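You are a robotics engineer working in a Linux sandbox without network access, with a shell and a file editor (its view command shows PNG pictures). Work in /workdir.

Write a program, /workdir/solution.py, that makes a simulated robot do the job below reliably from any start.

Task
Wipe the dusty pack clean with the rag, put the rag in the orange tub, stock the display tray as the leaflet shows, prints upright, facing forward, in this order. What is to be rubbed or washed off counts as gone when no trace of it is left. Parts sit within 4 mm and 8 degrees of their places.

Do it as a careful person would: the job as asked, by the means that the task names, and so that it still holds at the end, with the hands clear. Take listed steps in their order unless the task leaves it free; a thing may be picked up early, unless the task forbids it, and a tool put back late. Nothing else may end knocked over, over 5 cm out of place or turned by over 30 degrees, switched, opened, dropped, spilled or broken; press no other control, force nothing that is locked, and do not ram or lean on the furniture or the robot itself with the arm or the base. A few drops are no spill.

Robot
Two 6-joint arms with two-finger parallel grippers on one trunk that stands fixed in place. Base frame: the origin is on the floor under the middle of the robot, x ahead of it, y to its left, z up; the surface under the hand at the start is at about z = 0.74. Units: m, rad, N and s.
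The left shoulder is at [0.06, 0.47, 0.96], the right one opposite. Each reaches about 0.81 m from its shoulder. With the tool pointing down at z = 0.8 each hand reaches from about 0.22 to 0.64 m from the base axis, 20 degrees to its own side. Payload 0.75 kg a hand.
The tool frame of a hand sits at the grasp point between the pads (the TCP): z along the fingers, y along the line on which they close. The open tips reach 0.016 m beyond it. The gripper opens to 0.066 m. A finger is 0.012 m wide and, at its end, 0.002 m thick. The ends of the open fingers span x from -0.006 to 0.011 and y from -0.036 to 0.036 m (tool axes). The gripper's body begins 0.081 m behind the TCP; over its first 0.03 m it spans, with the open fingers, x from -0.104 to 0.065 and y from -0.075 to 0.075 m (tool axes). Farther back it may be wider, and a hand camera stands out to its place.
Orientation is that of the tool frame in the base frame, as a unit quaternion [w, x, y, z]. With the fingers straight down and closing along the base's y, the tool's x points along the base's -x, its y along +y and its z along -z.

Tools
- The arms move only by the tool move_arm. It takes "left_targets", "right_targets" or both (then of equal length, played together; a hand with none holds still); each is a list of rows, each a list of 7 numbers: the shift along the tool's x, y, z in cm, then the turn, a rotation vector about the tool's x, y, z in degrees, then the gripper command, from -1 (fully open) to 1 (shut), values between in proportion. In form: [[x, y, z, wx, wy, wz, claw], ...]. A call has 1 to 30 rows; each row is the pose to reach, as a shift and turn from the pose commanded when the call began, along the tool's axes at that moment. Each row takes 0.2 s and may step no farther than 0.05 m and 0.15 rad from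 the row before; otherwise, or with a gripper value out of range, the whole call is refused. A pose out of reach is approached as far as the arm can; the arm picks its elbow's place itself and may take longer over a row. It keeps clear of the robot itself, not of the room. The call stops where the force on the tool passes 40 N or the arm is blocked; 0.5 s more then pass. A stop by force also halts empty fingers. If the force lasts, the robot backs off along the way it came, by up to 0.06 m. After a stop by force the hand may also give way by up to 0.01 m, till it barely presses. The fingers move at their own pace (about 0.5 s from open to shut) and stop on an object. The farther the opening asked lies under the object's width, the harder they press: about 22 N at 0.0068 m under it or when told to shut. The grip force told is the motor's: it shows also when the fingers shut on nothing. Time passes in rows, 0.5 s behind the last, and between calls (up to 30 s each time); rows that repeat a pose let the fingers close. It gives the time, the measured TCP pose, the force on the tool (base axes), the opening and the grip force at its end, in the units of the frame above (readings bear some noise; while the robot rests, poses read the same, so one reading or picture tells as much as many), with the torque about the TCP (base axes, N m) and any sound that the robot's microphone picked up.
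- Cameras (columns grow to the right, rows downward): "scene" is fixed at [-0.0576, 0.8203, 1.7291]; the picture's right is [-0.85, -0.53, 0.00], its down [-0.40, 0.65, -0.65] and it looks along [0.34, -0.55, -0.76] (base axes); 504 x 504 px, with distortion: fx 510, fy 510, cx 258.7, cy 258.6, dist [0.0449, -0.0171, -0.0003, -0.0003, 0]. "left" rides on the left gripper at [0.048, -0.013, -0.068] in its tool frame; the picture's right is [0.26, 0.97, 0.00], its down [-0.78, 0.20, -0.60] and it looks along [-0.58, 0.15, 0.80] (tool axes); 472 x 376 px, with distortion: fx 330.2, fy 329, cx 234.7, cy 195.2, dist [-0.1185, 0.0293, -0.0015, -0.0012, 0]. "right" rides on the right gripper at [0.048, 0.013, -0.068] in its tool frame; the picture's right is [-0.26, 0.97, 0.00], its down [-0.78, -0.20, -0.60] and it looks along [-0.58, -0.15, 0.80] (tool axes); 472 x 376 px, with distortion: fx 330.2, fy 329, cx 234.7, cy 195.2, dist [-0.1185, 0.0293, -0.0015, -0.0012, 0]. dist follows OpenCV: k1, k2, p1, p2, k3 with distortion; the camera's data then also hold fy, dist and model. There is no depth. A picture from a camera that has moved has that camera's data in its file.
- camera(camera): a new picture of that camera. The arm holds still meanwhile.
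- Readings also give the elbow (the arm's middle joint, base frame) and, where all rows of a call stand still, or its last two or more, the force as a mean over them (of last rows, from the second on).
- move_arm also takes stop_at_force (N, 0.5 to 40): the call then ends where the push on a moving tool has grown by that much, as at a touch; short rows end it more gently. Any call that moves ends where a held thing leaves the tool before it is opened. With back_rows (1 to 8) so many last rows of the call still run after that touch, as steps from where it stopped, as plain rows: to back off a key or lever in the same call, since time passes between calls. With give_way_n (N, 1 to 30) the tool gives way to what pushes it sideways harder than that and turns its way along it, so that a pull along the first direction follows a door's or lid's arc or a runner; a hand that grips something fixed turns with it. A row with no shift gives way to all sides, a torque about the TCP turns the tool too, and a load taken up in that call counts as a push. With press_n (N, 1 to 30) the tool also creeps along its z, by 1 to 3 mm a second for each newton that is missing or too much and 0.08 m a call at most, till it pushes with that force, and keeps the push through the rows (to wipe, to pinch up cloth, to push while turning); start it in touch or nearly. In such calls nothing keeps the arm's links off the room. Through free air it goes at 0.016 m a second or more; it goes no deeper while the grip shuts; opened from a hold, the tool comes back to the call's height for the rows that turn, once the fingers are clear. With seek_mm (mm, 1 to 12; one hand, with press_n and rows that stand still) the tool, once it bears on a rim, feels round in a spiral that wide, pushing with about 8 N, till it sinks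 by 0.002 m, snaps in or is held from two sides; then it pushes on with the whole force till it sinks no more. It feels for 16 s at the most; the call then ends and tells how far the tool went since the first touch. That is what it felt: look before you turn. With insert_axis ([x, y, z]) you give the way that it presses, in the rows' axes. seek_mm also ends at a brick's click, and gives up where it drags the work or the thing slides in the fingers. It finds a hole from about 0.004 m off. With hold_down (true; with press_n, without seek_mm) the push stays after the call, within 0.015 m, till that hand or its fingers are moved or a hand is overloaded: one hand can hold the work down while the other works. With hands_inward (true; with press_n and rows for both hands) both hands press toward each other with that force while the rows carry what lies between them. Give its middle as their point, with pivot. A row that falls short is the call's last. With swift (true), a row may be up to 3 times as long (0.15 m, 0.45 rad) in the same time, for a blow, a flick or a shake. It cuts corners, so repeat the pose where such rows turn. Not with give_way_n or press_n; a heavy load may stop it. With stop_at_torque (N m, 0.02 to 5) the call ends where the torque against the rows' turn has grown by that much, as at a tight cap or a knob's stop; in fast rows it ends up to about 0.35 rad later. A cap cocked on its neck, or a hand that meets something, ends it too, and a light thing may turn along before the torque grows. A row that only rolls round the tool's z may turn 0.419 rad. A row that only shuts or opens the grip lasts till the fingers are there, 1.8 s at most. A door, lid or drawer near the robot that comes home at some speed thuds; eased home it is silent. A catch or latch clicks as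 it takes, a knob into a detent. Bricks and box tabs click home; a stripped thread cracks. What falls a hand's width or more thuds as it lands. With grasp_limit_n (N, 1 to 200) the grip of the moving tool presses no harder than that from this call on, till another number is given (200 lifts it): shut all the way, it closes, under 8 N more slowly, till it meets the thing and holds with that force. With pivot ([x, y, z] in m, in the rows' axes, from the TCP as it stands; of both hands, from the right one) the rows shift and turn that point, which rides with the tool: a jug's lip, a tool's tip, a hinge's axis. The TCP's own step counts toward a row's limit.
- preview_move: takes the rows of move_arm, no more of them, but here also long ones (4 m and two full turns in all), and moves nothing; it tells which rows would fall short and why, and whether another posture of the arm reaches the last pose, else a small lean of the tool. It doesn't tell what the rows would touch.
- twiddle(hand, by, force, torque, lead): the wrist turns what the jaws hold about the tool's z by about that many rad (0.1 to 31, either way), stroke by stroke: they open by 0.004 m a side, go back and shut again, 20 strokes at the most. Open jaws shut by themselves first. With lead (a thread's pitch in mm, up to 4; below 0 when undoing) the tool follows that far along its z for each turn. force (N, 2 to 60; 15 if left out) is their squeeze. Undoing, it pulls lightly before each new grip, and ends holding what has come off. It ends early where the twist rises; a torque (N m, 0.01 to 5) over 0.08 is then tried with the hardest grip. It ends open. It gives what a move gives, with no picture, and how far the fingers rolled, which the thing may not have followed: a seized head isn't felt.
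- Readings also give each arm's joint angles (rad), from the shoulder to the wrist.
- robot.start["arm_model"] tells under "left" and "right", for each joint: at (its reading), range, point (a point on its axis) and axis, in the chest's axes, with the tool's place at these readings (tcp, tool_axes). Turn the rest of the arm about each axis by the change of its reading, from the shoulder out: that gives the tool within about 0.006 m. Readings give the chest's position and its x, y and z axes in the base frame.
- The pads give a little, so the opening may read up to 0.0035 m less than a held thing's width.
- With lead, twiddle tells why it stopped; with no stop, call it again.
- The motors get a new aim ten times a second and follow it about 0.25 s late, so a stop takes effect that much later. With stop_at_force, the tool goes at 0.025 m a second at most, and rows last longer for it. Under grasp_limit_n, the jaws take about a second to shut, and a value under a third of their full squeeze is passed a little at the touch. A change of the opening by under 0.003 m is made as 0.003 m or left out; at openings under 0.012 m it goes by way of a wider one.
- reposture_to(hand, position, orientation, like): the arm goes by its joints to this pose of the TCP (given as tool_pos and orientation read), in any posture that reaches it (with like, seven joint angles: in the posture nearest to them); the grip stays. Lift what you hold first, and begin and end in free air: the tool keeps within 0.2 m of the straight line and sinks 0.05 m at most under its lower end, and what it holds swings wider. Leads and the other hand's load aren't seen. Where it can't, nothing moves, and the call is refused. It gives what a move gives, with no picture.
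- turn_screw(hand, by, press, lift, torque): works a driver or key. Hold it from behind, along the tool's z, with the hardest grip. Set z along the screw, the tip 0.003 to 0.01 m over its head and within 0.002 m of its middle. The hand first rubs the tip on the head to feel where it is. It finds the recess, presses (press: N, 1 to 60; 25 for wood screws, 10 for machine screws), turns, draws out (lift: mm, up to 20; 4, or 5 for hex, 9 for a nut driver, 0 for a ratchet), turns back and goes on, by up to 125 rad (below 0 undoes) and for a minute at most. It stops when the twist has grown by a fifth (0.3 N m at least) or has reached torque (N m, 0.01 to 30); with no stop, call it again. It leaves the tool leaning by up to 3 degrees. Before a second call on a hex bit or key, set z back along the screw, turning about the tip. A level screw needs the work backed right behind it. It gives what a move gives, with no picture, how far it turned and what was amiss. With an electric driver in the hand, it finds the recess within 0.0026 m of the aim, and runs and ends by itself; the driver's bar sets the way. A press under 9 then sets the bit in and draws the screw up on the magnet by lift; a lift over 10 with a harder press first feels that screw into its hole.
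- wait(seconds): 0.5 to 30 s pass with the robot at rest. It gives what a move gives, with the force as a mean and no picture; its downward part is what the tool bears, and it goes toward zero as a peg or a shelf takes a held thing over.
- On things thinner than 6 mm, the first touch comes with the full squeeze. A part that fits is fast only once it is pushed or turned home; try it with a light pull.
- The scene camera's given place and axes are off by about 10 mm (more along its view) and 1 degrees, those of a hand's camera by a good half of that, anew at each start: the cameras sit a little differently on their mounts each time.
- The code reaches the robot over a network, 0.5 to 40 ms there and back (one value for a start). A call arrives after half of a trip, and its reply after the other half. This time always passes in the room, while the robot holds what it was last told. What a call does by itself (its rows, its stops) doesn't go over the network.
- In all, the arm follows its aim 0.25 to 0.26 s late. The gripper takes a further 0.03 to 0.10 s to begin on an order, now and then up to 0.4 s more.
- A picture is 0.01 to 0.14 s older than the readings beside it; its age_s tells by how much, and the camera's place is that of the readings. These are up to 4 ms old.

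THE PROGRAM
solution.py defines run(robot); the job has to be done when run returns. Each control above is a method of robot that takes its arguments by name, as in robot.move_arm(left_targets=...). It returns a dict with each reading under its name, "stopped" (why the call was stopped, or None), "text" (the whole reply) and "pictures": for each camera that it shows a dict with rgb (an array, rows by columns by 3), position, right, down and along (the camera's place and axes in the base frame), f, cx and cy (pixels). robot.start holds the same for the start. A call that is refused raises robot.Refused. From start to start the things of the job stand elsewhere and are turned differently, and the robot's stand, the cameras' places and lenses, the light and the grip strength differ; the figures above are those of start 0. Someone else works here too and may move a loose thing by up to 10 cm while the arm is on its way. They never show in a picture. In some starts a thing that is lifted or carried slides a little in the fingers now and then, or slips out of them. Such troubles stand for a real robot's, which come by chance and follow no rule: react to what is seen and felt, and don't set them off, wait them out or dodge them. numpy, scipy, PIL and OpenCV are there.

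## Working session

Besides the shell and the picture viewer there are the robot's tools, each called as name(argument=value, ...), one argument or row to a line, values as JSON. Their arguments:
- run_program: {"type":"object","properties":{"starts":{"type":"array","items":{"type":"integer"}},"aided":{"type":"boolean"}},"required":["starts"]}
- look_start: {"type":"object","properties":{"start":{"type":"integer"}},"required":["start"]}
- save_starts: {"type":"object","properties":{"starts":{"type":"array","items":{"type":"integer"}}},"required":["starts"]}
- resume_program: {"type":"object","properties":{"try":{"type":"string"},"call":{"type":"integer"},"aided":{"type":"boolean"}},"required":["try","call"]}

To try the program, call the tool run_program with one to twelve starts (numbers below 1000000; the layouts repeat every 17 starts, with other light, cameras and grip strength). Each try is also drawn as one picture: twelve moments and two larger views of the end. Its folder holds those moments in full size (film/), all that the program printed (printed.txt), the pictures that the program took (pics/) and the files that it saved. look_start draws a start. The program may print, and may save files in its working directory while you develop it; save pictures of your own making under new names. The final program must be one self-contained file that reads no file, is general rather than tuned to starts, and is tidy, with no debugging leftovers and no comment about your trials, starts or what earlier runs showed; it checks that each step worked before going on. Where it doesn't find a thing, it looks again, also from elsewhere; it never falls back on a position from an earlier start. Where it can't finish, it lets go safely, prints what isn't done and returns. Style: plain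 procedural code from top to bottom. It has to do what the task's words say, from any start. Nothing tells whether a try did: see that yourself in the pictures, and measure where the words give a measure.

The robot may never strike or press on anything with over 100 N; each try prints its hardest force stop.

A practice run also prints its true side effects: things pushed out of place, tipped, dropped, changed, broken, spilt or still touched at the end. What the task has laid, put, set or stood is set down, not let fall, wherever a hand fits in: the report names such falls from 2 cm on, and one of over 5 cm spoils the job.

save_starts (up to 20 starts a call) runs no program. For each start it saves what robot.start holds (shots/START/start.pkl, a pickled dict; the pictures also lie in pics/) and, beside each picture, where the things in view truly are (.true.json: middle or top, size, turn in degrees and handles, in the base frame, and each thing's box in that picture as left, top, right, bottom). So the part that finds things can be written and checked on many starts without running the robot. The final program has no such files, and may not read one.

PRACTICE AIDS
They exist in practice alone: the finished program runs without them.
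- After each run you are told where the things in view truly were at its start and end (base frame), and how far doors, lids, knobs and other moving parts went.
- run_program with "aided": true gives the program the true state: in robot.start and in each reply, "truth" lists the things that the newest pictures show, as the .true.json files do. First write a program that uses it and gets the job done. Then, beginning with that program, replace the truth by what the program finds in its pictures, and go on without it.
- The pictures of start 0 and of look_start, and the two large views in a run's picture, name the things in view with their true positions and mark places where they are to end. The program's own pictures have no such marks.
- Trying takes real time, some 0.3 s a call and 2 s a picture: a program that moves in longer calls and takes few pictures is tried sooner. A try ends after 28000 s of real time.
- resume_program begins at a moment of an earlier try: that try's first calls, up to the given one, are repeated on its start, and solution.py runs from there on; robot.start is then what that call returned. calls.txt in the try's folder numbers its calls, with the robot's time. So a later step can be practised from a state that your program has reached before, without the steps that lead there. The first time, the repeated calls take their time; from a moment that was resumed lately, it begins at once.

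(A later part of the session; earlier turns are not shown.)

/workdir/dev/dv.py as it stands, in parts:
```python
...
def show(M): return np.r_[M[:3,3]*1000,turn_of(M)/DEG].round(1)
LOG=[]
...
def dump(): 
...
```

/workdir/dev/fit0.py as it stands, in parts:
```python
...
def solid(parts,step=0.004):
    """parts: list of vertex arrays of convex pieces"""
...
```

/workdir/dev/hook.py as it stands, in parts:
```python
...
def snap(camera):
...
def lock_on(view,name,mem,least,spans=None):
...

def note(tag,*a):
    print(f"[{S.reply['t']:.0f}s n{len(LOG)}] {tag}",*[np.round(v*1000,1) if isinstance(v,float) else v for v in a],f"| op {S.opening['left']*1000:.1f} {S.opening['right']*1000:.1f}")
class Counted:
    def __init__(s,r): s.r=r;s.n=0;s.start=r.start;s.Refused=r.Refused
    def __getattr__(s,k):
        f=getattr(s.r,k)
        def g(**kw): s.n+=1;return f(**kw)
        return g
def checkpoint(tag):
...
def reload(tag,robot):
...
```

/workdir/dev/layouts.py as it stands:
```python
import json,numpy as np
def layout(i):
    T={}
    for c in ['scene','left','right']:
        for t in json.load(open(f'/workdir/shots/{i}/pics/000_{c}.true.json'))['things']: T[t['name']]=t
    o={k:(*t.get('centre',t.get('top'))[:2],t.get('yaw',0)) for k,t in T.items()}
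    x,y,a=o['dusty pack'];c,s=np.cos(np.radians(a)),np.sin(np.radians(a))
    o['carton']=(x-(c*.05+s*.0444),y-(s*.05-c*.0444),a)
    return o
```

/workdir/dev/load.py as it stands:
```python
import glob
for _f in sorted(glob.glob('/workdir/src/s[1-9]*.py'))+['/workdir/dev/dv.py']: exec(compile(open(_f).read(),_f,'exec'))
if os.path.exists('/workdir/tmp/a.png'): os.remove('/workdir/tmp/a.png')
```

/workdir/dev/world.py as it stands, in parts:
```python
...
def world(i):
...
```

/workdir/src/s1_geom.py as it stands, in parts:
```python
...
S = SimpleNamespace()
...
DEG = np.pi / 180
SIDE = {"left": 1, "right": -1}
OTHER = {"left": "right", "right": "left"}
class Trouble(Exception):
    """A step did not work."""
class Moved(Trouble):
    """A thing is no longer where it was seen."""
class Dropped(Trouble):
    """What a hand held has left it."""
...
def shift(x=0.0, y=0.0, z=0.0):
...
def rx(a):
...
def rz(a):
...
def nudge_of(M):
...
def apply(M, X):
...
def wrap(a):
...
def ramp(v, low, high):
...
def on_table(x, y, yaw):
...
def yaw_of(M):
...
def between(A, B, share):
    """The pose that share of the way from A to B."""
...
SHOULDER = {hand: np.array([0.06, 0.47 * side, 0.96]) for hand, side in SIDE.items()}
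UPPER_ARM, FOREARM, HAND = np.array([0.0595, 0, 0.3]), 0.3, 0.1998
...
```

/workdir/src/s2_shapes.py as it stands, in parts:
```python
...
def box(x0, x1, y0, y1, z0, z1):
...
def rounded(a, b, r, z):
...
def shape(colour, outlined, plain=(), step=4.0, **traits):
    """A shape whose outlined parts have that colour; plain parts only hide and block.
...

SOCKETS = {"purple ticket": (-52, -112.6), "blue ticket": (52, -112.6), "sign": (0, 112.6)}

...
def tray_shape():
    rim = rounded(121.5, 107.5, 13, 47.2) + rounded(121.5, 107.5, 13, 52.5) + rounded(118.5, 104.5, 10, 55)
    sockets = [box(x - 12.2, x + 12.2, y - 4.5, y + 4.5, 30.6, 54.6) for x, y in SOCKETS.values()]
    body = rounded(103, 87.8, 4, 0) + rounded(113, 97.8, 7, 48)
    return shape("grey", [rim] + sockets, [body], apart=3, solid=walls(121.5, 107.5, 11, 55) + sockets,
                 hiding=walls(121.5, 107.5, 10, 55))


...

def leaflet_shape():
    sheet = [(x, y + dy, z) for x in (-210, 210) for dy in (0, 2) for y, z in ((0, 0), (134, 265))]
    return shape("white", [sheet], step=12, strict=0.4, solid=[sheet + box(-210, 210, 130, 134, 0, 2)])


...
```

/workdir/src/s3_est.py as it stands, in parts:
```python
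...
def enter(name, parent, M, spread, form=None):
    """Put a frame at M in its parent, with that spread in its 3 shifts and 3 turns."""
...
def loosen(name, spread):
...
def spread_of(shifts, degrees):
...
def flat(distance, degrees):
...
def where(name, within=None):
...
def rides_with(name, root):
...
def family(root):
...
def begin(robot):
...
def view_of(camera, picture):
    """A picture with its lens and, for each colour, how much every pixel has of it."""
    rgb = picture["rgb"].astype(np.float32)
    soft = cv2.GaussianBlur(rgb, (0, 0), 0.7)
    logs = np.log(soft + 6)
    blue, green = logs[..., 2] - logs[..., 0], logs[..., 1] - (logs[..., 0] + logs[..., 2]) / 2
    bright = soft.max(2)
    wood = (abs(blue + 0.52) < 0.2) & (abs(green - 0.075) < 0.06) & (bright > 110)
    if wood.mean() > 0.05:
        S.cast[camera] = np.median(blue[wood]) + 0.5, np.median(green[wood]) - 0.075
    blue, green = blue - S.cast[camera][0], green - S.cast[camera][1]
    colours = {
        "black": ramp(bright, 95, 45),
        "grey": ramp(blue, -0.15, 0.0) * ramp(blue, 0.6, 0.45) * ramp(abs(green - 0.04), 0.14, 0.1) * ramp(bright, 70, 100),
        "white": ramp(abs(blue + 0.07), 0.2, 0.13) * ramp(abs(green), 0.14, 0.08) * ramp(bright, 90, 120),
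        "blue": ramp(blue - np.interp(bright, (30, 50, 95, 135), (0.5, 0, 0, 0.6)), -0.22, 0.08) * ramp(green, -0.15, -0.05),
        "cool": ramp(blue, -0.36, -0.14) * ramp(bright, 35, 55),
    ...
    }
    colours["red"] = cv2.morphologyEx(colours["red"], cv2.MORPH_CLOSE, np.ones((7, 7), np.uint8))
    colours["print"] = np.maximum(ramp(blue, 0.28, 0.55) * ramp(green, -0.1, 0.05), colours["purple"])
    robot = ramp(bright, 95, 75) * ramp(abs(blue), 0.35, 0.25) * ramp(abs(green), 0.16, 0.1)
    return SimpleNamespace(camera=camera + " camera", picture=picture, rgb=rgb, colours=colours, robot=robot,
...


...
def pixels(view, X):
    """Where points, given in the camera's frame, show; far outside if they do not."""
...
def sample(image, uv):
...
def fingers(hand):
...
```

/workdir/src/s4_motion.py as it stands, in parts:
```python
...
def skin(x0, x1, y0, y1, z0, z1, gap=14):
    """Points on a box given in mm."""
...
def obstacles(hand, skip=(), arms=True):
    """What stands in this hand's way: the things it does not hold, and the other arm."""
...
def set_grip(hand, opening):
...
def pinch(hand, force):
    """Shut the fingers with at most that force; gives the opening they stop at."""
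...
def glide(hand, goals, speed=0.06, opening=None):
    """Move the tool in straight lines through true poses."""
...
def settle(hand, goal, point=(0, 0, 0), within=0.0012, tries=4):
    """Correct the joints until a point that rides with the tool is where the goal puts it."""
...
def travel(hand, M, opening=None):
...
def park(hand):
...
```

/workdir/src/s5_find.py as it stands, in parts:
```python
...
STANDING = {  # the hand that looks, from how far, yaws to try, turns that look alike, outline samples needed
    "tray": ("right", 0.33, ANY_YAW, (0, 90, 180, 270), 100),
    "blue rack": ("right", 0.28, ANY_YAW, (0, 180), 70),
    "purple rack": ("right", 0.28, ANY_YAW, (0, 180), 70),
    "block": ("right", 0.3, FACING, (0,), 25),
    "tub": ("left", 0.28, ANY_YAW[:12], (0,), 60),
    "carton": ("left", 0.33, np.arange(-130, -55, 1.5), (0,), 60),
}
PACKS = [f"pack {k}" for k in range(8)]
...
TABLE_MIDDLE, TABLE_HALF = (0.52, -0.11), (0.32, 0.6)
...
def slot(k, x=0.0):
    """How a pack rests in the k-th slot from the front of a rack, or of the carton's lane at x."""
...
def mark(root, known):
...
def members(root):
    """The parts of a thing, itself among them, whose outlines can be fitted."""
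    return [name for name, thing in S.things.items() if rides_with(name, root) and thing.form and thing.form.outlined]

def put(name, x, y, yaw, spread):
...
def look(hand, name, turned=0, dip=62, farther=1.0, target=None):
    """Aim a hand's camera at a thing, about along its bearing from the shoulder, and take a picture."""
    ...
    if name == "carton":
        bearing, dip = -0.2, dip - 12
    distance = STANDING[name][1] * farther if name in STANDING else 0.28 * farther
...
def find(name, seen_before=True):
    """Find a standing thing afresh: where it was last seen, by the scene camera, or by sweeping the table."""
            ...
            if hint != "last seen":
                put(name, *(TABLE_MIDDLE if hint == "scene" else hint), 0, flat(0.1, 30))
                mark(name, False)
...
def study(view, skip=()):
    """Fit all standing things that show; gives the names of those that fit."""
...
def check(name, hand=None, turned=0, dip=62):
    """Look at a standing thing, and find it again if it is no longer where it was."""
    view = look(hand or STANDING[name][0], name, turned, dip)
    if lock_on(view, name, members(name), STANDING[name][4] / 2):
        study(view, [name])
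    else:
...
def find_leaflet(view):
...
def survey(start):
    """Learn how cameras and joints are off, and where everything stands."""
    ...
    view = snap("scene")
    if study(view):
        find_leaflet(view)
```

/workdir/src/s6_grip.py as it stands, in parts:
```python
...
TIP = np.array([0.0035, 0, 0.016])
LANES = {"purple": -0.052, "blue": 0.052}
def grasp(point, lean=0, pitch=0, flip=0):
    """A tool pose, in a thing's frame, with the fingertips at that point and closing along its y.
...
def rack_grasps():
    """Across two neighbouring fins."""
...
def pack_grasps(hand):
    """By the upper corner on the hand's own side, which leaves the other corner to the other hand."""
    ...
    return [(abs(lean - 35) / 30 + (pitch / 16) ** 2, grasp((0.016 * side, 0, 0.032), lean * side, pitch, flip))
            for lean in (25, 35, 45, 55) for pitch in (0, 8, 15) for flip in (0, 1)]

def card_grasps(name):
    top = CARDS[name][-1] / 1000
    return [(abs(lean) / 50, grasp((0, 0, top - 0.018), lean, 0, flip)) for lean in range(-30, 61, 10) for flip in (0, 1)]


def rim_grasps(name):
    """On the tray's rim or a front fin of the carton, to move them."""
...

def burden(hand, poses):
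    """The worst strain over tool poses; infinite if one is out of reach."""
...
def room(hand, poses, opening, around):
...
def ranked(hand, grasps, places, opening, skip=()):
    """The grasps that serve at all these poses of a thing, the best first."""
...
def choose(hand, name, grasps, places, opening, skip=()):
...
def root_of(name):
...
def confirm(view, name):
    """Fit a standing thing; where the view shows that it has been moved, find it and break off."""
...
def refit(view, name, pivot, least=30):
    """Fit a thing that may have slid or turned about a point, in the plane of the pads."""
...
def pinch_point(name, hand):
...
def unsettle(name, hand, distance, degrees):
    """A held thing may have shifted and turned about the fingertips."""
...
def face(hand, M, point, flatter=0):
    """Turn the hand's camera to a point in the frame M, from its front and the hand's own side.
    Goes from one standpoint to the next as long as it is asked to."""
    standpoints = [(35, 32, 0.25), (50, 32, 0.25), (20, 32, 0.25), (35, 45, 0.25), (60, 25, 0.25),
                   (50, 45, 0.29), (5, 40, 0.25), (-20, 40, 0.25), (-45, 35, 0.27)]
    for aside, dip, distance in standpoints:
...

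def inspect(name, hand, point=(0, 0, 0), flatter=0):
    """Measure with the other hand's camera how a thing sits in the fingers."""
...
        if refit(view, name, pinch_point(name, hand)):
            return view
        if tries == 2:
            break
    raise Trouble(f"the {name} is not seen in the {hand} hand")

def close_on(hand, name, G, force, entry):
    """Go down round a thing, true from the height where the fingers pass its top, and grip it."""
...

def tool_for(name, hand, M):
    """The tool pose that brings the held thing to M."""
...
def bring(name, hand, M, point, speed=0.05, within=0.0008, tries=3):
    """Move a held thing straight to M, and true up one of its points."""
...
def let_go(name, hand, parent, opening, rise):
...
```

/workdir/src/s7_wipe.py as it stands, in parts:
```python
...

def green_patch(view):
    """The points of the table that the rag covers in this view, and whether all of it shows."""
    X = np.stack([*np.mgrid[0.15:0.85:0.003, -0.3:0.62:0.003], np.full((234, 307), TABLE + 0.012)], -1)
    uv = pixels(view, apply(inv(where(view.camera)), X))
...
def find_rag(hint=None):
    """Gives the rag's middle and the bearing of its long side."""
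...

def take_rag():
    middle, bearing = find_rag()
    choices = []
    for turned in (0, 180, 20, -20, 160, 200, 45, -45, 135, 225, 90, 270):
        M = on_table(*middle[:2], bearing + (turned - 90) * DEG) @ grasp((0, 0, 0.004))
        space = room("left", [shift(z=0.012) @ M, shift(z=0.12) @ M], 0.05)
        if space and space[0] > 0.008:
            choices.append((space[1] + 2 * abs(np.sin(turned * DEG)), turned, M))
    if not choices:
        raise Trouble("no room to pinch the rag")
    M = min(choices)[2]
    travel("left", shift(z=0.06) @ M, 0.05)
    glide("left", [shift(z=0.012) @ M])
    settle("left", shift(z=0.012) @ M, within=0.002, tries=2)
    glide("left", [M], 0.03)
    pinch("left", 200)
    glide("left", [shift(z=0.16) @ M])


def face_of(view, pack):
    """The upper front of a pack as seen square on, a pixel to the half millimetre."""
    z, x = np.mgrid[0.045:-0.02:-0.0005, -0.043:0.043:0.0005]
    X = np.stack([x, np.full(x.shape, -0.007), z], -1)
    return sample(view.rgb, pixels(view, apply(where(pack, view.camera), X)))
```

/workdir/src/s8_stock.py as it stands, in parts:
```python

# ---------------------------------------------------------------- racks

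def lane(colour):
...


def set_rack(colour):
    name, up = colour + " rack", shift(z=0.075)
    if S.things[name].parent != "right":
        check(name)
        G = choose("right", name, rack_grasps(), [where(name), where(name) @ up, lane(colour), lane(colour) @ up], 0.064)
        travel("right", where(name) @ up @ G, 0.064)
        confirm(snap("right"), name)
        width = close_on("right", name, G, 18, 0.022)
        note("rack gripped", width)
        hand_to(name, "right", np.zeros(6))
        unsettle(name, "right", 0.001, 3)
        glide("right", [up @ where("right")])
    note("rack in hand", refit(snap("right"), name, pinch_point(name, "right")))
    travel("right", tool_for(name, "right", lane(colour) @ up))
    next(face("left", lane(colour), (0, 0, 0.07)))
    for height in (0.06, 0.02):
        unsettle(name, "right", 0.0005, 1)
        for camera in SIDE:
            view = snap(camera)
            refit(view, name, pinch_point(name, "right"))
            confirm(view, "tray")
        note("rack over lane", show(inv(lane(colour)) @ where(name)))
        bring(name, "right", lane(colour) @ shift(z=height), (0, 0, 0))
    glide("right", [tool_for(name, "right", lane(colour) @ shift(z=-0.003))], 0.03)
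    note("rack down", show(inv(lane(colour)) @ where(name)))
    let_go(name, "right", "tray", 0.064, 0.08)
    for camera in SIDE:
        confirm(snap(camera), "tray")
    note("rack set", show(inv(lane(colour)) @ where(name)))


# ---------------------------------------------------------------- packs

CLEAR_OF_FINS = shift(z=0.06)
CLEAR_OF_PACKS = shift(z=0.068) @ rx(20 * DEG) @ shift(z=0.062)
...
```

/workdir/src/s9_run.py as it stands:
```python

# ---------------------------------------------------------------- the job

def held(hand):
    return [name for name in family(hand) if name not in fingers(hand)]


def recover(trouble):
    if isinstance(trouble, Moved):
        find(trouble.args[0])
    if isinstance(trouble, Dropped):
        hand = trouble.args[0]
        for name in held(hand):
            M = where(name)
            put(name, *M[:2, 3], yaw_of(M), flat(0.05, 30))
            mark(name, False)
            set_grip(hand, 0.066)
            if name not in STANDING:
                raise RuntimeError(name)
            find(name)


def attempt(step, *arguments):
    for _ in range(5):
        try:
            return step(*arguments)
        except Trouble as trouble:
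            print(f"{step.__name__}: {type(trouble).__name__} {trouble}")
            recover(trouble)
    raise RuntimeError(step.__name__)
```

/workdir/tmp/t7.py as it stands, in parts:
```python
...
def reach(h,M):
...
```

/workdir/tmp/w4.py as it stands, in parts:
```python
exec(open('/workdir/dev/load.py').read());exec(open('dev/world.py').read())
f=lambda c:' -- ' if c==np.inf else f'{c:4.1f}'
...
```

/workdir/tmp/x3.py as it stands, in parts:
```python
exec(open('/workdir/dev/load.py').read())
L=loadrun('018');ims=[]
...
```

View /workdir/tmp/a.png

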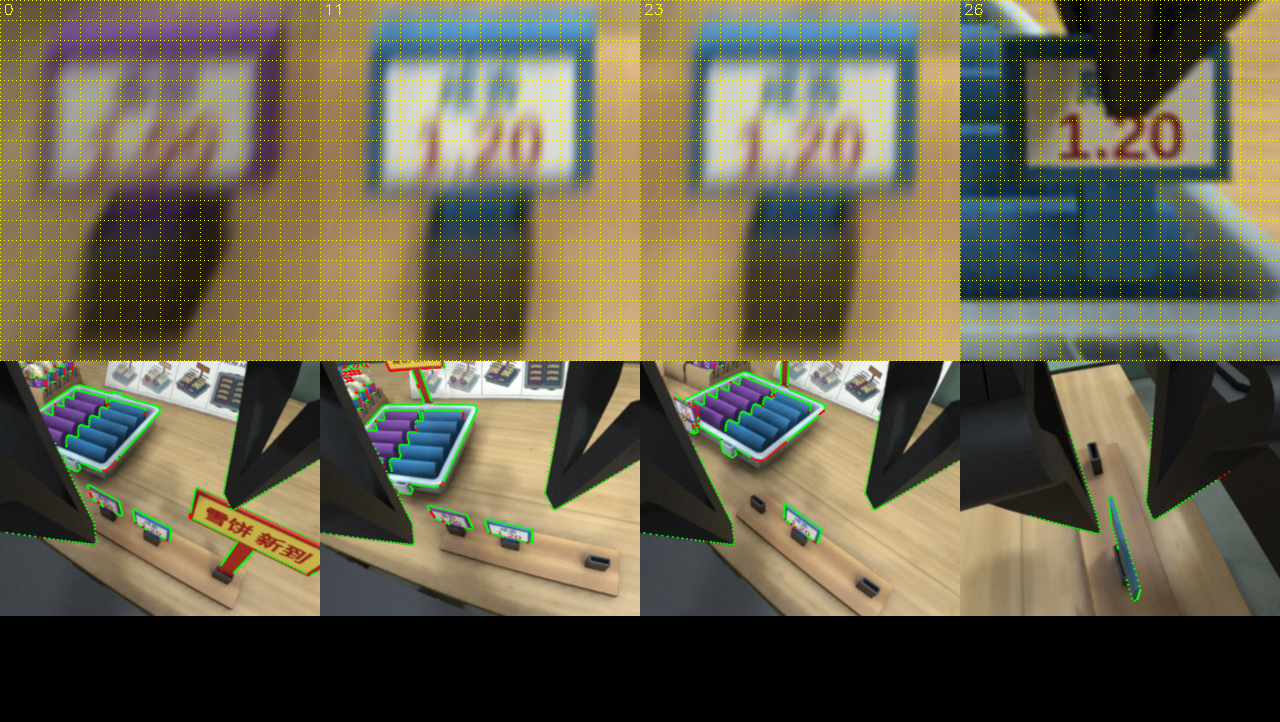

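```bash
cd /workdir && python - <<'E'
p='src/s2_shapes.py';s=open(p).read()
s=s.replace('(-52, -112.6), "blue ticket": (52, -112.6), "sign": (0, 112.6)','(-52, -112.3), "blue ticket": (52, -112.3), "sign": (0, 112.3)')
s=s.replace('''    rim = rounded(121.5, 107.5, 13, 47.2) + rounded(121.5, 107.5, 13, 52.5) + rounded(118.5, 104.5, 10, 55)
    sockets = [box(x - 12.2, x + 12.2, y - 4.5, y + 4.5, 30.6, 54.6) for x, y in SOCKETS.values()]''','''    rim = sum((rounded(121.5 - inset, 107.5 - inset, 12.6 - inset, z)
               for inset, z in ((0.6, 47.8), (0, 49.8), (0.3, 52.9), (3.7, 55))), [])
    sockets = [box(x - 12, x + 12, y - 4.3, y + 4.3, 31.2, 54.4) for x, y in SOCKETS.values()]''')
s=s.replace('''def leaflet_shape''','''def label_shape():
    """A ticket known by its white label, for where its outline is lost against the racks."""
    plate = [box(-28, 28, -1.4, 1.5, 25, 60), box(-9, 9, -1.4, 1.5, 0, 25)]
    return shape("label", [box(-23.8, 23.8, -1.6, -1.5, 28.7, 56.3)], plate, 2, front_only=True)


def leaflet_shape''')
open(p,'w').write(s)
p='src/s3_est.py';s=open(p).read()
s=s.replace('''    }
    colours["red"] = cv2.morphologyEx(colours["red"], cv2.MORPH_CLOSE, np.ones((7, 7), np.uint8))
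''','''        "label": ramp(blue, 0.2, 0.0) * ramp(green, -0.16, -0.06) * ramp(bright, 35, 55),
    }
    colours["red"] = cv2.morphologyEx(colours["red"], cv2.MORPH_CLOSE, np.ones((7, 7), np.uint8))
''');open(p,'w').write(s)
p='src/s6_grip.py';s=open(p).read()
s=s.replace('''def tool_for(''','''def seize(name, hand, G, degrees):
    """From now on the thing rides with the fingers, which have centred it between them."""
    aside = (pinch_point(name, hand) - apply(G, TIP))[1]
    enter(name, hand, where(name, hand) @ shift(y=aside), np.zeros(6))
    unsettle(name, hand, (0.0015, 0.0005, 0.0015), degrees)


def tool_for(''')
a=s.index('def rim_grasps');b=s.index('def burden')
s=s[:a]+'''def rim_grasps():
    """On the tray's rim."""
    places = [rz(k * np.pi / 2) @ shift(x, -reach) for k, reach in enumerate((0.1025, 0.1165) * 2) for x in (-0.07, 0, 0.07)]
    return [(abs(lean) / 50 + abs(pitch) / 20 + norm(place[:2, 3]) * 10, place @ grasp((0, 0, 0.043), lean, pitch, flip))
            for place in places for lean in (-30, 0, 30) for pitch in (0, 15) for flip in (0, 1)]


def fin_grasps(x):
    """Across the two front fins of a lane of the carton."""
    return [(abs(lean) / 50 + abs(pitch + 4) / 25, grasp((x, -0.052, 0.039), lean, pitch, flip))
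            for lean in range(-50, 31, 10) for pitch in (4, -4) for flip in (0, 1)]


'''+s[b:]
open(p,'w').write(s)
E
cat > tmp/x4.py <<'E'
exec(open('/workdir/dev/load.py').read());exec(open('dev/world.py').read())
def wrist(M): return apply(M,(0,0,-HAND))
WT=np.array([wrist(shift(x,0,.003)@slot(3)@CLEAR_OF_FINS@grasp((.016,0,.032),45,8)) for x in LANES.values()]+[wrist(shift(0,.1123,.075)@grasp((.03,0,.132),60)),wrist(shift(-.052,0,.08)@grasp((0,-.016,.039),40,4))])
WC=np.array([wrist(slot(3,x)@CLEAR_OF_FINS@grasp((-.016,0,.032),-45,8)) for x in (-.05,.05)])
def gaps(name,M,around):
    X=apply(M,S.things[name].form.skin[::3]);least=1
    for into,form in around:
        l=apply(into,X);l=l[norm(l-form.middle,axis=1)<form.radius+.03]
        if len(l): least=min(least,(form.solid[...,:3]@l.T+form.solid[...,3:]).max(1).min())
    return least
for i in range(17):
    world(i);out=f'{i:2d}'
    for name,hand,W in (('tray','right',WT),('carton','left',WC)):
        M0=where(name);st=lambda M:norm(apply(M,W)-SHOULDER[hand],axis=1)
        out+=f' | {name} {(st(M0)*1000).round().astype(int)}'
        around=obstacles(hand,family(name),False)[0];out+=f' g{gaps(name,M0,around)*1000:.0f}'
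        if st(M0).max()>.588:
            c=[]
            for dx in np.arange(-.14,.021,.01):
                for dy in np.arange(-.1,.141,.01):
                    for a in range(-48,49,6):
                        M=shift(dx,dy)@M0@rz(a*DEG);s_=st(M).max();c.append((max(s_-.575,0)*100+(np.hypot(dx,dy)/.06)**2/2+(a/35)**2/2,dx,dy,a,s_))
            for cost,dx,dy,a,s_ in sorted(c):
                M=shift(dx,dy)@M0@rz(a*DEG)
                if all(gaps(name,between(M0,M,t),around)>.01 for t in (1,.75,.5,.25)): out+=f' -> {dx*100:.0f} {dy*100:.0f} {a} {s_*1000:.0f}';put(name,*M[:2,3],yaw_of(M),flat(0,0));break
    print(out)
E
time python tmp/x4.py
```

```text
 0 | tray [576 545 554 469] g29 | carton [558 583] g28
 1 | tray [551 516 525 449] g18 | carton [534 565] g28
 2 | tray [566 506 515 494] g26 | carton [559 573] g24
 3 | tray [533 497 506 432] g18 | carton [583 615] g18 -> 0 3 12 573
 4 | tray [577 540 548 475] g21 | carton [638 653] g31 -> 2 4 36 568
 5 | tray [696 659 667 592] g29 -> -3 -0 -36 574 | carton [648 653] g31 -> 1 -0 36 571
 6 | tray [578 535 543 483] g23 | carton [563 576] g37
 7 | tray [575 540 549 472] g27 | carton [689 695] g37 -> 2 4 48 584
 8 | tray [589 541 550 499] g24 -> 0 -0 -6 572 | carton [605 634] g21 -> -1 1 18 574
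 9 | tray [289 236 235 405] g64 | carton [581 612] g48 -> -1 -0 12 571
10 | tray [538 499 508 440] g35 | carton [546 588] g20
11 | tray [699 655 664 603] g34 -> -4 -0 -36 568 | carton [639 650] g21 -> 0 -1 30 574
12 | tray [591 558 566 486] g22 -> -1 -0 -6 567 | carton [569 582] g40
13 | tray [556 516 525 459] g26 | carton [628 641] g111 -> -2 1 18 574
14 | tray [565 514 523 479] g25 | carton [551 574] g34
15 | tray [633 611 619 516] g19 -> -2 2 -18 572 | carton [668 688] g28 -> 0 -7 48 585
16 | tray [673 625 634 581] g15 -> -2 -0 -30 575 | carton [649 664] g13 -> -1 1 30 575
real	0m9.931s
user	0m9.830s
sys	0m0.263s
```

```bash
cd /workdir
python - <<'E'
p='src/s6_grip.py';s=open(p).read()
s=s.replace("for pitch in (0, 8, 15) for flip","for pitch in (0, 8, 15, 22) for flip")
a=s.index('def rim_grasps');b=s.index('def burden')
s=s[:a]+'''def rim_grasps():
    """On the tray's rim, along its flaring wall."""
    places = [rz(k * np.pi / 2) @ shift(x, -reach) for k, reach in enumerate((0.098, 0.112) * 2) for x in (-0.07, 0, 0.07)]
    return [(abs(lean) / 50 + norm(place[:2, 3]) * 10, place @ grasp((0, 0, 0.034), lean, 13, flip))
            for place in places for lean in (-30, -15, 0, 15, 30, 45) for flip in (0, 1)]


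def fin_grasps():
    """On the front fin of one of the carton's lanes."""
    return [(abs(lean) / 50 + abs(pitch + 12) / 20, grasp((x, -0.0715, 0.034), lean, pitch, flip))
            for x in (-0.03, 0.03, -0.05, 0.05) for lean in range(-50, 31, 10) for pitch in (-12, -4) for flip in (0, 1)]


'''+s[b:]
s=s.replace('''def inspect(name, hand, point=(0, 0, 0), flatter=0):
    """Measure with the other hand's camera how a thing sits in the fingers."""
    for tries, view in enumerate(face(OTHER[hand], where(name), point, flatter)):
        if refit(view, name, pinch_point(name, hand)):
            return view
        if tries == 2:
            break
''','''def inspect(name, hand, views):
    """Measure, from the next standpoint that serves, how a thing sits in the fingers."""
    for _, view in zip(range(4), views):
        if refit(view, name, pinch_point(name, hand)):
            return view
''')
s=s.replace("[(35, 32, 0.25), (50, 32, 0.25), (20, 32, 0.25), (35, 45, 0.25), (60, 25, 0.25),\n                   (50, 45, 0.29), (5, 40, 0.25),","[(35, 32, 0.25), (10, 32, 0.25), (50, 32, 0.25), (20, 42, 0.25), (35, 45, 0.27), (60, 25, 0.25),\n                   (50, 45, 0.29), (0, 42, 0.25),")
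s+='''

# ---------------------------------------------------------------- sliding the tray and the carton within reach

def gap_round(name, M, around):
    """The least distance of a thing at M from the obstacles."""
    X, least = apply(M, S.things[name].form.skin[::3]), np.inf
    for into, form in around:
        local = apply(into, X)
        local = local[norm(local - form.middle, axis=1) < form.radius + 0.03]
        if len(local):
            least = min(least, (form.solid[..., :3] @ local.T + form.solid[..., 3:]).max(1).min())
    return least


def way_to(name, goal):
    return [between(where(name), goal, share) for share in np.linspace(0, 1, 7)]


def slide(name, hand, grasps, goal):
    """Drag a standing thing over the table, then see where it is."""
    way, up, opening = way_to(name, goal), shift(z=0.05), 0.032
    around = obstacles(hand, arms=False)
    grasps = [(cost, G) for cost, G in grasps if burden(hand, [way[0] @ G]) < np.inf
              and room(hand, [way[0] @ G], opening, around) > 0.005]
    G = choose(hand, name, grasps, [way[0] @ up, *way, goal @ up], opening, family(name))
    travel(hand, way[0] @ up @ G, opening)
    confirm(snap(hand), name)
    width = close_on(hand, name, G, 24, 0.026)
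    note("slide", name, width, show(G), show(inv(way[0]) @ goal))
    glide(hand, [M @ G for M in way_to(name, goal)[1:]], 0.03)
    M = where(hand) @ inv(G)
    put(name, *M[:2, 3], yaw_of(M), flat(0.006, 4))
    set_grip(hand, opening)
    glide(hand, [up @ where(hand)])
    check(name, hand)
    note("slid", show(inv(goal) @ where(name)))


def bring_within_reach(name, hand, grasps, tools):
    """Slide and turn a thing as little as will do for the hand to reach these tool poses on it."""
    wrists = np.array([apply(M, (0, 0, -HAND)) for M in tools])

    def stretch(M):
        return norm(apply(M, wrists) - SHOULDER[hand], axis=1).max()

    if stretch(where(name)) < 0.594:
        return
    check(name, hand)
    here, around, options = where(name), obstacles(hand, family(name), False)[0], []
    for dx, dy, angle in np.mgrid[-0.07:0.031:0.01, -0.07:0.071:0.01, -51:52:3].reshape(3, -1).T:
        M = shift(dx, dy) @ here @ rz(angle * DEG)
        options.append((max(stretch(M) - 0.575, 0) * 100 + (np.hypot(dx, dy) / 0.08) ** 2 + (angle / 50) ** 2, M))
    for _, M in sorted(options, key=lambda option: option[0]):
        if all(gap_round(name, step, around) > 0.012 for step in way_to(name, M)[:1:-1]):
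            slide(name, hand, grasps, M)
            if stretch(where(name)) > max(0.594, stretch(M) + 0.01):
                raise Trouble(f"the {name} has not followed")
            return
    raise Trouble(f"there is no room to move the {name}")


def put_back(name, hand, grasps):
    """Slide a thing back to where it stood at first, unless it is close to that."""
    def astray():
        d = nudge_of(inv(S.home[name]) @ where(name))
        return norm(d[:3]) > 0.03 or norm(d[3:]) > 20 * DEG

    if astray():
        slide(name, hand, grasps, S.home[name])
        if astray():
            raise Trouble(f"the {name} is not back in its place")
'''
open(p,'w').write(s)

p='src/s5_find.py';s=open(p).read()
s=s.replace("np.arange(-130, -55, 1.5)","np.arange(-130, -25, 1.5)")
s=s.replace("bearing, dip = -0.2, dip - 12","bearing, dip = 0.7 * wrap(yaw_of(where(name)) + np.pi / 2) - 0.2, dip - 12")
s=s.replace("put(name, *(TABLE_MIDDLE if hint == \"scene\" else hint), 0, flat(0.1, 30))","put(name, *(TABLE_MIDDLE if hint == \"scene\" else hint), -np.pi / 2, flat(0.1, 30))")
s=s.replace('''    return [name for name, thing in S.things.items() if rides_with(name, root) and thing.form and thing.form.outlined]''','''    return [name for name, thing in S.things.items() if rides_with(name, root) and thing.form and thing.form.outlined]''')
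s=s.replace('''    """Look at a standing thing, and find it again if it is no longer where it was."""
''','''    """Look at a standing thing, and find it again if it is no longer where it was."""
    if not members(name):
        return
''')
s=s.replace('''    if study(view):
        find_leaflet(view)
''','''    if study(view):
        find_leaflet(view)
    S.home = {name: where(name) for name in STANDING}
''')
open(p,'w').write(s)

p='src/s7_wipe.py';s=open(p).read()
s=s.replace('''def green_patch(view):
    """The points of the table that the rag covers in this view, and whether all of it shows."""''','''DUSTY = "pack 4"


def green_patch(view, height=0.012):
    """The points at that height over the table that the rag covers in this view, and whether all of it shows."""''').replace("TABLE + 0.012)], -1)","TABLE + height)], -1)")
s=s[:s.index('def take_rag')]+'''def take_rag():
    middle, bearing = find_rag()
    turns = (0, 180, 20, -20, 160, 200, 45, -45, 135, 225, 90, 270)
    grasps = [(2 * abs(np.sin(turned * DEG)), rz(turned * DEG) @ grasp((0, 0, 0.004))) for turned in turns]
    spot = on_table(*middle[:2], bearing - np.pi / 2)
    M = spot @ choose("left", "rag", grasps, [spot @ shift(z=0.012), spot @ shift(z=0.16)], 0.05)
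    travel("left", shift(z=0.07) @ M, 0.05)
    points = green_patch(snap("left"))[0]
    if points is None or (norm(points[:, :2] - middle[:2], axis=1) < 0.02).sum() < 70:
        raise Trouble("the rag has been moved")
    glide("left", [shift(z=0.012) @ M])
    settle("left", shift(z=0.012) @ M, within=0.002, tries=2)
    glide("left", [M], 0.03)
    pinch("left", 200)
    S.rag_held = True
    glide("left", [shift(z=0.17) @ M])
    note("rag lifted")
    if S.opening["left"] < 0.001:
        raise Dropped("left")


def face_of(view, pack):
    """The brightness of a pack's upper front as seen square on, against its mean."""
    z, x = np.mgrid[0.046:-0.008:-0.0005, -0.036:0.036:0.0005]
    X = np.stack([x, np.full(x.shape, -0.007), z], -1)
    logs = np.log(cv2.GaussianBlur(sample(view.rgb, pixels(view, apply(where(pack, view.camera), X))), (0, 0), 5) + 10)
    return logs - logs.mean((0, 1))


def see_dust():
    """The dusty pack's face, always from the same side."""
    loosen("carton", flat(0.003, 1.5))
    loosen(DUSTY, spread_of((0.001, 0.0007, 0.0003), (1, 0.3, 0.5)))
    for view in face("right", where(DUSTY), (0, 0, 0.025), 4):
        if confirm(view, "carton"):
            park("right")
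            return face_of(view, DUSTY)
    raise Trouble("the dusty pack is not to be seen")


def rubbing(x, z, gap):
    """The tool pose, but for its roll, with the fingertips that far off a spot of the pack's bulging front."""
    sunk = 0.25 * max(abs(x) - 0.02, 0) + 0.25 * max(z - 0.03, 0)
    return grasp((x, sunk - 0.009 - gap, z), 0, 65)


def rub(gap, across):
    """Go over the face of the pack with the rag, in strokes across it or up and down."""
    xs, zs = np.linspace(-0.032, 0.032, 7), np.linspace(0.046, -0.006, 6)
    spots = ([(x, z) for k, z in enumerate(zs) for x in xs[::(-1) ** k * 2]] if across else
             [(x, z) for k, x in enumerate(xs) for z in zs[[0, 2, 5]][::(-1) ** k]])
    pack, off = where(DUSTY), rubbing(0, 0.03, 0.035)
    roll = choose("left", "rag", [(0, rz(0)), (0, rz(np.pi))], [pack @ off, shift(z=0.08) @ pack @ off], 0.01)
    aloft = shift(z=0.08) @ pack @ off @ roll
    travel("left", aloft)
    glide("left", [pack @ off @ roll])
    settle("left", pack @ off @ roll, TIP, 0.001, 3)
    glide("left", [pack @ rubbing(x, z, gap) @ roll for x, z in spots], 0.04)
    note("rubbed", gap, show(inv(pack @ rubbing(*spots[-1], gap) @ roll) @ where("left")))
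    glide("left", [pack @ off @ roll, aloft], 0.08)
    park("left")


def wipe():
    """Rub ever closer, until the pack has given way to the rag and its face changes no more."""
    if not S.rag_held:
        take_rag()
        park("left")
    before, gap, firm_passes = see_dust(), 0.006, 0
    for passes in range(8):
        stood = where(DUSTY)
        rub(gap, passes % 2 == 0)
        after = see_dust()
        change, gave = np.percentile(abs(after - before).max(2), 99), norm((where(DUSTY) - stood)[:3, 3])
        note("wiped", round(change, 3).item().__repr__(), gave)
        firm_passes += gave > 0.002 or firm_passes > 0
        if passes >= 2 and firm_passes >= 2 and change < 0.08:
            return
        before, gap = after, gap - 0.002 * (gave < 0.002)
    raise Trouble("the pack does not come clean")


def rag_in_tub():
    points = green_patch(look("left", "tub", 0, 85), 0.03)[0]
    share = 0 if points is None else (abs(apply(inv(where("tub")), points)[:, :2]).max(1) < 0.08).mean()
    note("rag in tub", str(share))
    return share > 0.97


def put_rag_away():
    """Lay the rag into the tub, drawing it along the diagonal so that it does not heap up against a wall."""
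    if not S.rag_held:
        if rag_in_tub():
            return
        take_rag()
    park("right")
    view = next(face("right", on_table(*where("tub")[:2, 3], -np.pi / 2 + 0.6), (0, 0, 0.03), -15))
    confirm(view, "tub")
    park("right")
    tub = where("tub")
    spots = [tub @ shift(along, along, z) for along, z in ((-0.015, 0.17), (-0.015, 0.09), (0.02, 0.022))]
    G = choose("left", "rag", [(0, rz(k * np.pi / 4) @ grasp((0, 0, 0))) for k in range(8)], spots, 0.04)
    travel("left", spots[0] @ G)
    glide("left", [spot @ G for spot in spots[1:]])
    set_grip("left", 0.04)
    S.rag_held = False
    glide("left", [shift(z=0.13) @ spots[-1] @ G])
    if not rag_in_tub():
        raise Trouble("the rag is not in the tub")
'''
open(p,'w').write(s)

open('src/s8_stock.py','w').write('''

# ---------------------------------------------------------------- racks

def lane(colour):
    return where("tray") @ shift(LANES[colour], 0, 0.003)


def sits(name, seat, distance, degrees):
    d = nudge_of(inv(seat) @ where(name))
    return bool((abs(d) < spread_of(distance, degrees)).all())


def watch_tray(name, cameras):
    """Fit the thing in the right hand and the tray under it."""
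    unsettle(name, "right", 0.0004, 0.8)
    for camera in cameras:
        view = snap(camera)
        if camera == "left" or "rack" in name:
            lock_on(view, name, [name], 30)
        confirm(view, "tray")


def set_rack(colour):
    name, up = colour + " rack", shift(z=0.075)
    if S.things[name].parent != "right":
        root = root_of(name)
        check(root)
        G = choose("right", name, rack_grasps(), [where(name), up @ where(name), lane(colour), up @ lane(colour)], 0.064)
        travel("right", up @ where(name) @ G, 0.064)
        confirm(snap("right"), root)
        if not 0.044 < close_on("right", name, G, 20, 0.022) < 0.057:
            raise Trouble(f"the {name} is not in the fingers")
        seize(name, "right", G, 2.5)
        glide("right", [up @ where("right")])
        refit(snap("right"), name, pinch_point(name, "right"))
    travel("right", tool_for(name, "right", up @ lane(colour)))
    unsettle(name, "right", 0.001, 2)
    confirm(inspect(name, "right", face("left", lane(colour), (0, 0, 0.07))), "tray")
    for height in (0.06, 0.018):
        watch_tray(name, SIDE)
        bring(name, "right", lane(colour) @ shift(z=height), (0, 0, 0))
    glide("right", [tool_for(name, "right", lane(colour) @ shift(z=-0.003))], 0.03)
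    watch_tray(name, ["left"])
    note("rack down", show(inv(lane(colour)) @ where(name)))
    if not sits(name, lane(colour), 0.004, 4):
        glide("right", [up @ where("right")])
        raise Trouble(f"the {name} does not go down")
    let_go(name, "right", "tray", 0.064, 0.08)
    for camera in SIDE:
        confirm(snap(camera), "tray")
    note("rack set", show(inv(lane(colour)) @ where(name)))
    park("left")
    if not sits(name, lane(colour), 0.003, 3):
        raise Trouble(f"the {name} does not sit in its lane")


# ---------------------------------------------------------------- packs

CLEAR_OF_FINS = shift(z=0.06)
CLEAR_OF_PACKS = shift(z=0.068) @ rx(20 * DEG) @ shift(z=0.062)
MEETING = shift(0.36, 0, 0.975) @ rz(-np.pi / 2)
PACK_FORCE, PACK_GAP = 7, 0.026


def sort_packs():
    """The packs for each rack, by the colour of the stripes on their seals, front ones first."""
    purple = dict.fromkeys(PACKS, 0.0)
    for turned in (0, 25):
        view = look("left", "carton", turned)
        confirm(view, "carton")
        for name in PACKS:
            stripes = np.array([part.mean(0) for part in S.things[name].form.sought])
            uv = pixels(view, apply(where(name, view.camera), stripes))[None]
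            purple[name] += (2 * sample(view.colours["purple"], uv) - sample(view.colours["print"], uv)).mean()
    note("purple", str({k[-1]: round(float(v), 2) for k, v in purple.items()}))
    by_colour = sorted(PACKS, key=purple.get)
    return {colour: sorted(names, key=lambda name: PACKS.index(name) % 4)
            for colour, names in (("purple", by_colour[4:]), ("blue", by_colour[:4]))}


def pack_way(M):
    return [M, M @ CLEAR_OF_FINS, M @ CLEAR_OF_PACKS]


def pick_pack(name, hand, onward):
    """Draw a pack out of its slot, with a grasp that also serves at the onward poses."""
    root = root_of(name)
    G = choose(hand, name, pack_grasps(hand), pack_way(where(name)) + onward, PACK_GAP, PACKS)
    travel(hand, where(name) @ shift(z=0.05) @ G, PACK_GAP)
    if not any(confirm(view, root) for _, view in zip(range(3), face(OTHER[hand], where(name), (0, 0, 0.07)))):
        raise Moved(root)
    width = close_on(hand, name, G, PACK_FORCE, 0.036)
    note("pack gripped", width, show(G))
    if not 0.011 < width < 0.023:
        raise Trouble(f"{name} is not in the fingers")
    way = pack_way(where(name))
    seize(name, hand, G, (3, 2, 3))
    glide(hand, [tool_for(name, hand, M) for M in way[1:]], 0.05)


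def hand_over(name, seat):
    park("right")
    travel("left", tool_for(name, "left", MEETING))
    unsettle(name, "left", 0.001, (5, 2, 3))
    inspect(name, "left", face("right", where(name), (0, 0, 0), 12))
    note("pack shown", show(inv(MEETING) @ where(name)))
    back, around = shift(z=-0.05), obstacles("right", [name])
    for G in ranked("right", pack_grasps("right"), [where(name), *pack_way(seat)], 0.04, PACKS):
        if burden("right", [where(name) @ G @ back]) < np.inf and room("right", [where(name) @ G], 0.04, around) > 0.008:
            break
    else:
        raise Trouble("the hands have no way to meet")
    travel("right", where(name) @ G @ back, 0.04)
    glide("right", [where(name) @ G], 0.04)
    settle("right", where(name) @ G, TIP, 0.001, 3)
    width = pinch("right", PACK_FORCE)
    note("taken over", width, show(G))
    if not 0.011 < width < 0.023:
        raise Trouble(f"{name} is not in the right hand's fingers")
    seize(name, "right", G, 3)
    set_grip("left", 0.04)
    glide("left", [where("left") @ shift(z=-0.06)])
    park("left")


def insert_pack(name, rack, k):
    def seat(M=np.eye(4)):
        return where(rack) @ slot(k) @ M

    foot = (0, 0, -0.06)
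    travel("right", tool_for(name, "right", seat(CLEAR_OF_PACKS)))
    unsettle(name, "right", 0.001, 3)
    confirm(inspect(name, "right", face("left", where(name), foot)), "tray")
    confirm(snap("right"), "tray")
    glide("right", [tool_for(name, "right", seat(CLEAR_OF_FINS))])
    for _ in range(3):
        bring(name, "right", seat(shift(z=0.04)), foot)
        watch_tray(name, ["left"])
        if abs(apply(inv(seat()) @ where(name), foot)[0]) < 0.0013:
            break
    glide("right", [tool_for(name, "right", seat())], 0.03)
    watch_tray(name, ["left"])
    note("pack down", show(inv(seat()) @ where(name)))
    if not sits(name, seat(), (0.004, 0.007, 0.006), (10, 5, 8)):
        glide("right", [seat(CLEAR_OF_FINS) @ inv(seat()) @ where("right")])
        raise Trouble(f"{name} does not go down")
    let_go(name, "right", rack, PACK_GAP, 0.06)
    confirm(snap("left"), "tray")
    note("pack set", show(inv(seat()) @ where(name)))
    park("left")
    if not sits(name, seat(), (0.004, 0.006, 0.003), (7, 4, 6)):
        raise Trouble(f"{name} does not sit in its slot")


def stock_pack(name, colour, k):
    rack = colour + " rack"
    if S.things[name].parent == "carton":
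        bring_within_reach("carton", "left", fin_grasps(), [
            where(other, "carton") @ CLEAR_OF_FINS @ grasp((-0.016, 0, 0.032), -45, 8)
            for other in members("carton") if len(members("carton")) < len(PACKS)])
        park("right")
        pick_pack(name, "left", [MEETING])
    if S.things[name].parent == "left":
        hand_over(name, where(rack) @ slot(k))
    if S.things[name].parent == rack:
        pick_pack(name, "right", pack_way(where(rack) @ slot(k)))
    insert_pack(name, rack, k)


# ---------------------------------------------------------------- sign and tickets

def socket(name):
    return where("tray") @ shift(*np.array(SOCKETS[name]) / 1000, 0.0345)


def plug_card(name):
    up = shift(z=0.04)
    if S.things[name].parent != "right":
        root = root_of(name)
        check(root)
        G = choose("right", name, card_grasps(name), [where(name), where(name) @ up, socket(name), socket(name) @ up], 0.025)
        travel("right", where(name) @ up @ G, 0.025)
        if name != "sign":
            confirm(snap("right"), root)
        close_on("right", name, G, 200, 0.022)
        seize(name, "right", G, (1, 1.5, 1))
        if name != "sign":
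            S.things[name].form = label_shape()
        glide("right", [tool_for(name, "right", where(name) @ up)], 0.04)
    travel("right", tool_for(name, "right", socket(name) @ up))
    views = face("left", socket(name), (0, 0, 0.06 if name == "sign" else 0.03))
    confirm(inspect(name, "right", views), "tray")
    confirm(snap("right"), "tray")
    bring(name, "right", socket(name) @ shift(z=0.026), (0, 0, 0), 0.03)
    confirm(inspect(name, "right", views), "tray")
    bring(name, "right", socket(name) @ shift(z=0.023), (0, 0, 0), 0.03, 0.0006, 5)
    note("at mouth", show(inv(socket(name)) @ where(name)))
    for height in (0.008, -0.003):
        glide("right", [tool_for(name, "right", socket(name) @ shift(z=height))], 0.02)
        watch_tray(name, ["left"])
        note("card down", show(inv(socket(name)) @ where(name)), str(S.reply["right_force"]))
        if not sits(name, socket(name), (0.004, 0.004, height + 0.007), 6):
            glide("right", [tool_for(name, "right", socket(name) @ up)], 0.04)
            unsettle(name, "right", 0.001, 2)
            raise Trouble(f"the {name} does not go in")
    let_go(name, "right", "tray", 0.025, 0.04)
    confirm(snap("left"), "tray")
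    note("card set", show(inv(socket(name)) @ where(name)))
    park("left")
    if not sits(name, socket(name), 0.0035, 7):
        raise Trouble(f"the {name} does not sit in its socket")


def draw_tray_near():
    """Bring the far end of the tray within the right hand's reach."""
    bring_within_reach("tray", "right", rim_grasps(), [
        shift(LANES["purple"]) @ slot(3) @ CLEAR_OF_FINS @ grasp((0.016, 0, 0.032), 45, 8),
        shift(0, 0.1123, 0.075) @ grasp((0.03, 0, 0.132), 60)])
''')
s=open('src/s6_grip.py').read()
s=s.replace("    if stretch(where(name)) < 0.594:","    if not tools or stretch(where(name)) < 0.594:")
s=s.replace("return [(abs(lean) / 50, grasp((0, 0, top - 0.018), lean, 0, flip)) for lean in range(-30, 61, 10) for flip in (0, 1)]","aside = 0.03 * (name == \"sign\")\n    return [(abs(lean) / 50, grasp((aside * np.sin(lean * DEG), 0, top - 0.018), lean, 0, flip))\n            for lean in range(-30, 61, 10) for flip in (0, 1)]")
open('src/s6_grip.py','w').write(s)

open('src/s9_run.py','w').write('''

# ---------------------------------------------------------------- the job

def held(hand):
    return [name for name in family(hand) if name not in fingers(hand)]


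def recover(trouble):
    if isinstance(trouble, Dropped):
        hand = trouble.args[0]
        S.rag_held = False
        set_grip(hand, 0.066)
        for name in held(hand):
            M = where(name)
            put(name, *M[:2, 3], yaw_of(M), flat(0.05, 30))
            mark(name, False)
            if name not in STANDING:
                park(hand);snap("scene");look(hand, name, target=np.array([*M[:2, 3], 0.77]))
                raise RuntimeError(name)
            find(name)
    for hand in SIDE:
        if not held(hand) and not (hand == "left" and S.rag_held):
            if S.grip[hand] == 0:
                set_grip(hand, 0.026)
                glide(hand, [shift(z=0.05) @ where(hand)])
            park(hand)
    if isinstance(trouble, Moved):
        find(trouble.args[0])


def attempt(step, *arguments):
    for _ in range(5):
        try:
            return step(*arguments)
        except Trouble as trouble:
            print(f"{step.__name__}: {type(trouble).__name__} {trouble}")
            recover(trouble)
    raise RuntimeError(step.__name__)


def run(robot):
    begin(robot)
    S.rag_held = False
    survey(robot.start)
    packs = attempt(sort_packs)
    attempt(wipe)
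    attempt(put_rag_away)
    park("left")
    attempt(draw_tray_near)
    for colour in LANES:
        attempt(set_rack, colour)
    for colour in LANES:
        for name, k in zip(packs[colour], (3, 2, 1, 0)):
            attempt(stock_pack, name, colour, k)
    attempt(plug_card, "sign")
    attempt(put_back, "tray", "right", rim_grasps())
    attempt(plug_card, "purple ticket")
    attempt(plug_card, "blue ticket")
    park("right")
    attempt(put_back, "carton", "left", fin_grasps())
    park("left")
''')
s=open('dev/hook.py').read()
a=s.index('def note(');b=s.index('class Counted')
s=s[:a]+'''NOTES=open('notes.txt','w')
def note(tag,*a):
    print(f"[{S.reply['t']:.0f}s n{len(LOG)} c{getattr(S.robot,'n',0)}] {tag}",*[np.round(v*1000,1) if isinstance(v,float) else v for v in a],f"| op {S.opening['left']*1000:.1f} {S.opening['right']*1000:.1f}",file=NOTES,flush=True)
_print=print
def print(*a,**k):
    if 'file' not in k and hasattr(S,'reply'): note('!!',*map(str,a));_print(f'n{len(LOG)}',*a,**k)
    else: _print(*a,**k)
'''+s[b:]
open('dev/hook.py','w').write(s)
open('dev/full.py','w').write('''
_run=run
def run(robot):
    try: _run(Counted(robot))
    except Exception as e:
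        import traceback;note('crash',traceback.format_exc());print('CRASH',repr(e),[f.name for f in traceback.extract_tb(e.__traceback__)][2:])
    finally: note('end',f'cpu {time.process_time():.0f}');dump()
''')
E
./mk.sh dev/dv.py dev/hook.py dev/full.py; (cd tmp; python -c "import sys;sys.path.insert(0,'..');import solution"); ls runs/018_start1/film | head -30
```

```text
00_77s.png
01_91s.png
02_106s.png
03_122s.png
04_145s.png
05_162s.png
06_190s.png
07_211s.png
08_238s.png
09_267s.png
10_297s.png
11_306s.png
```

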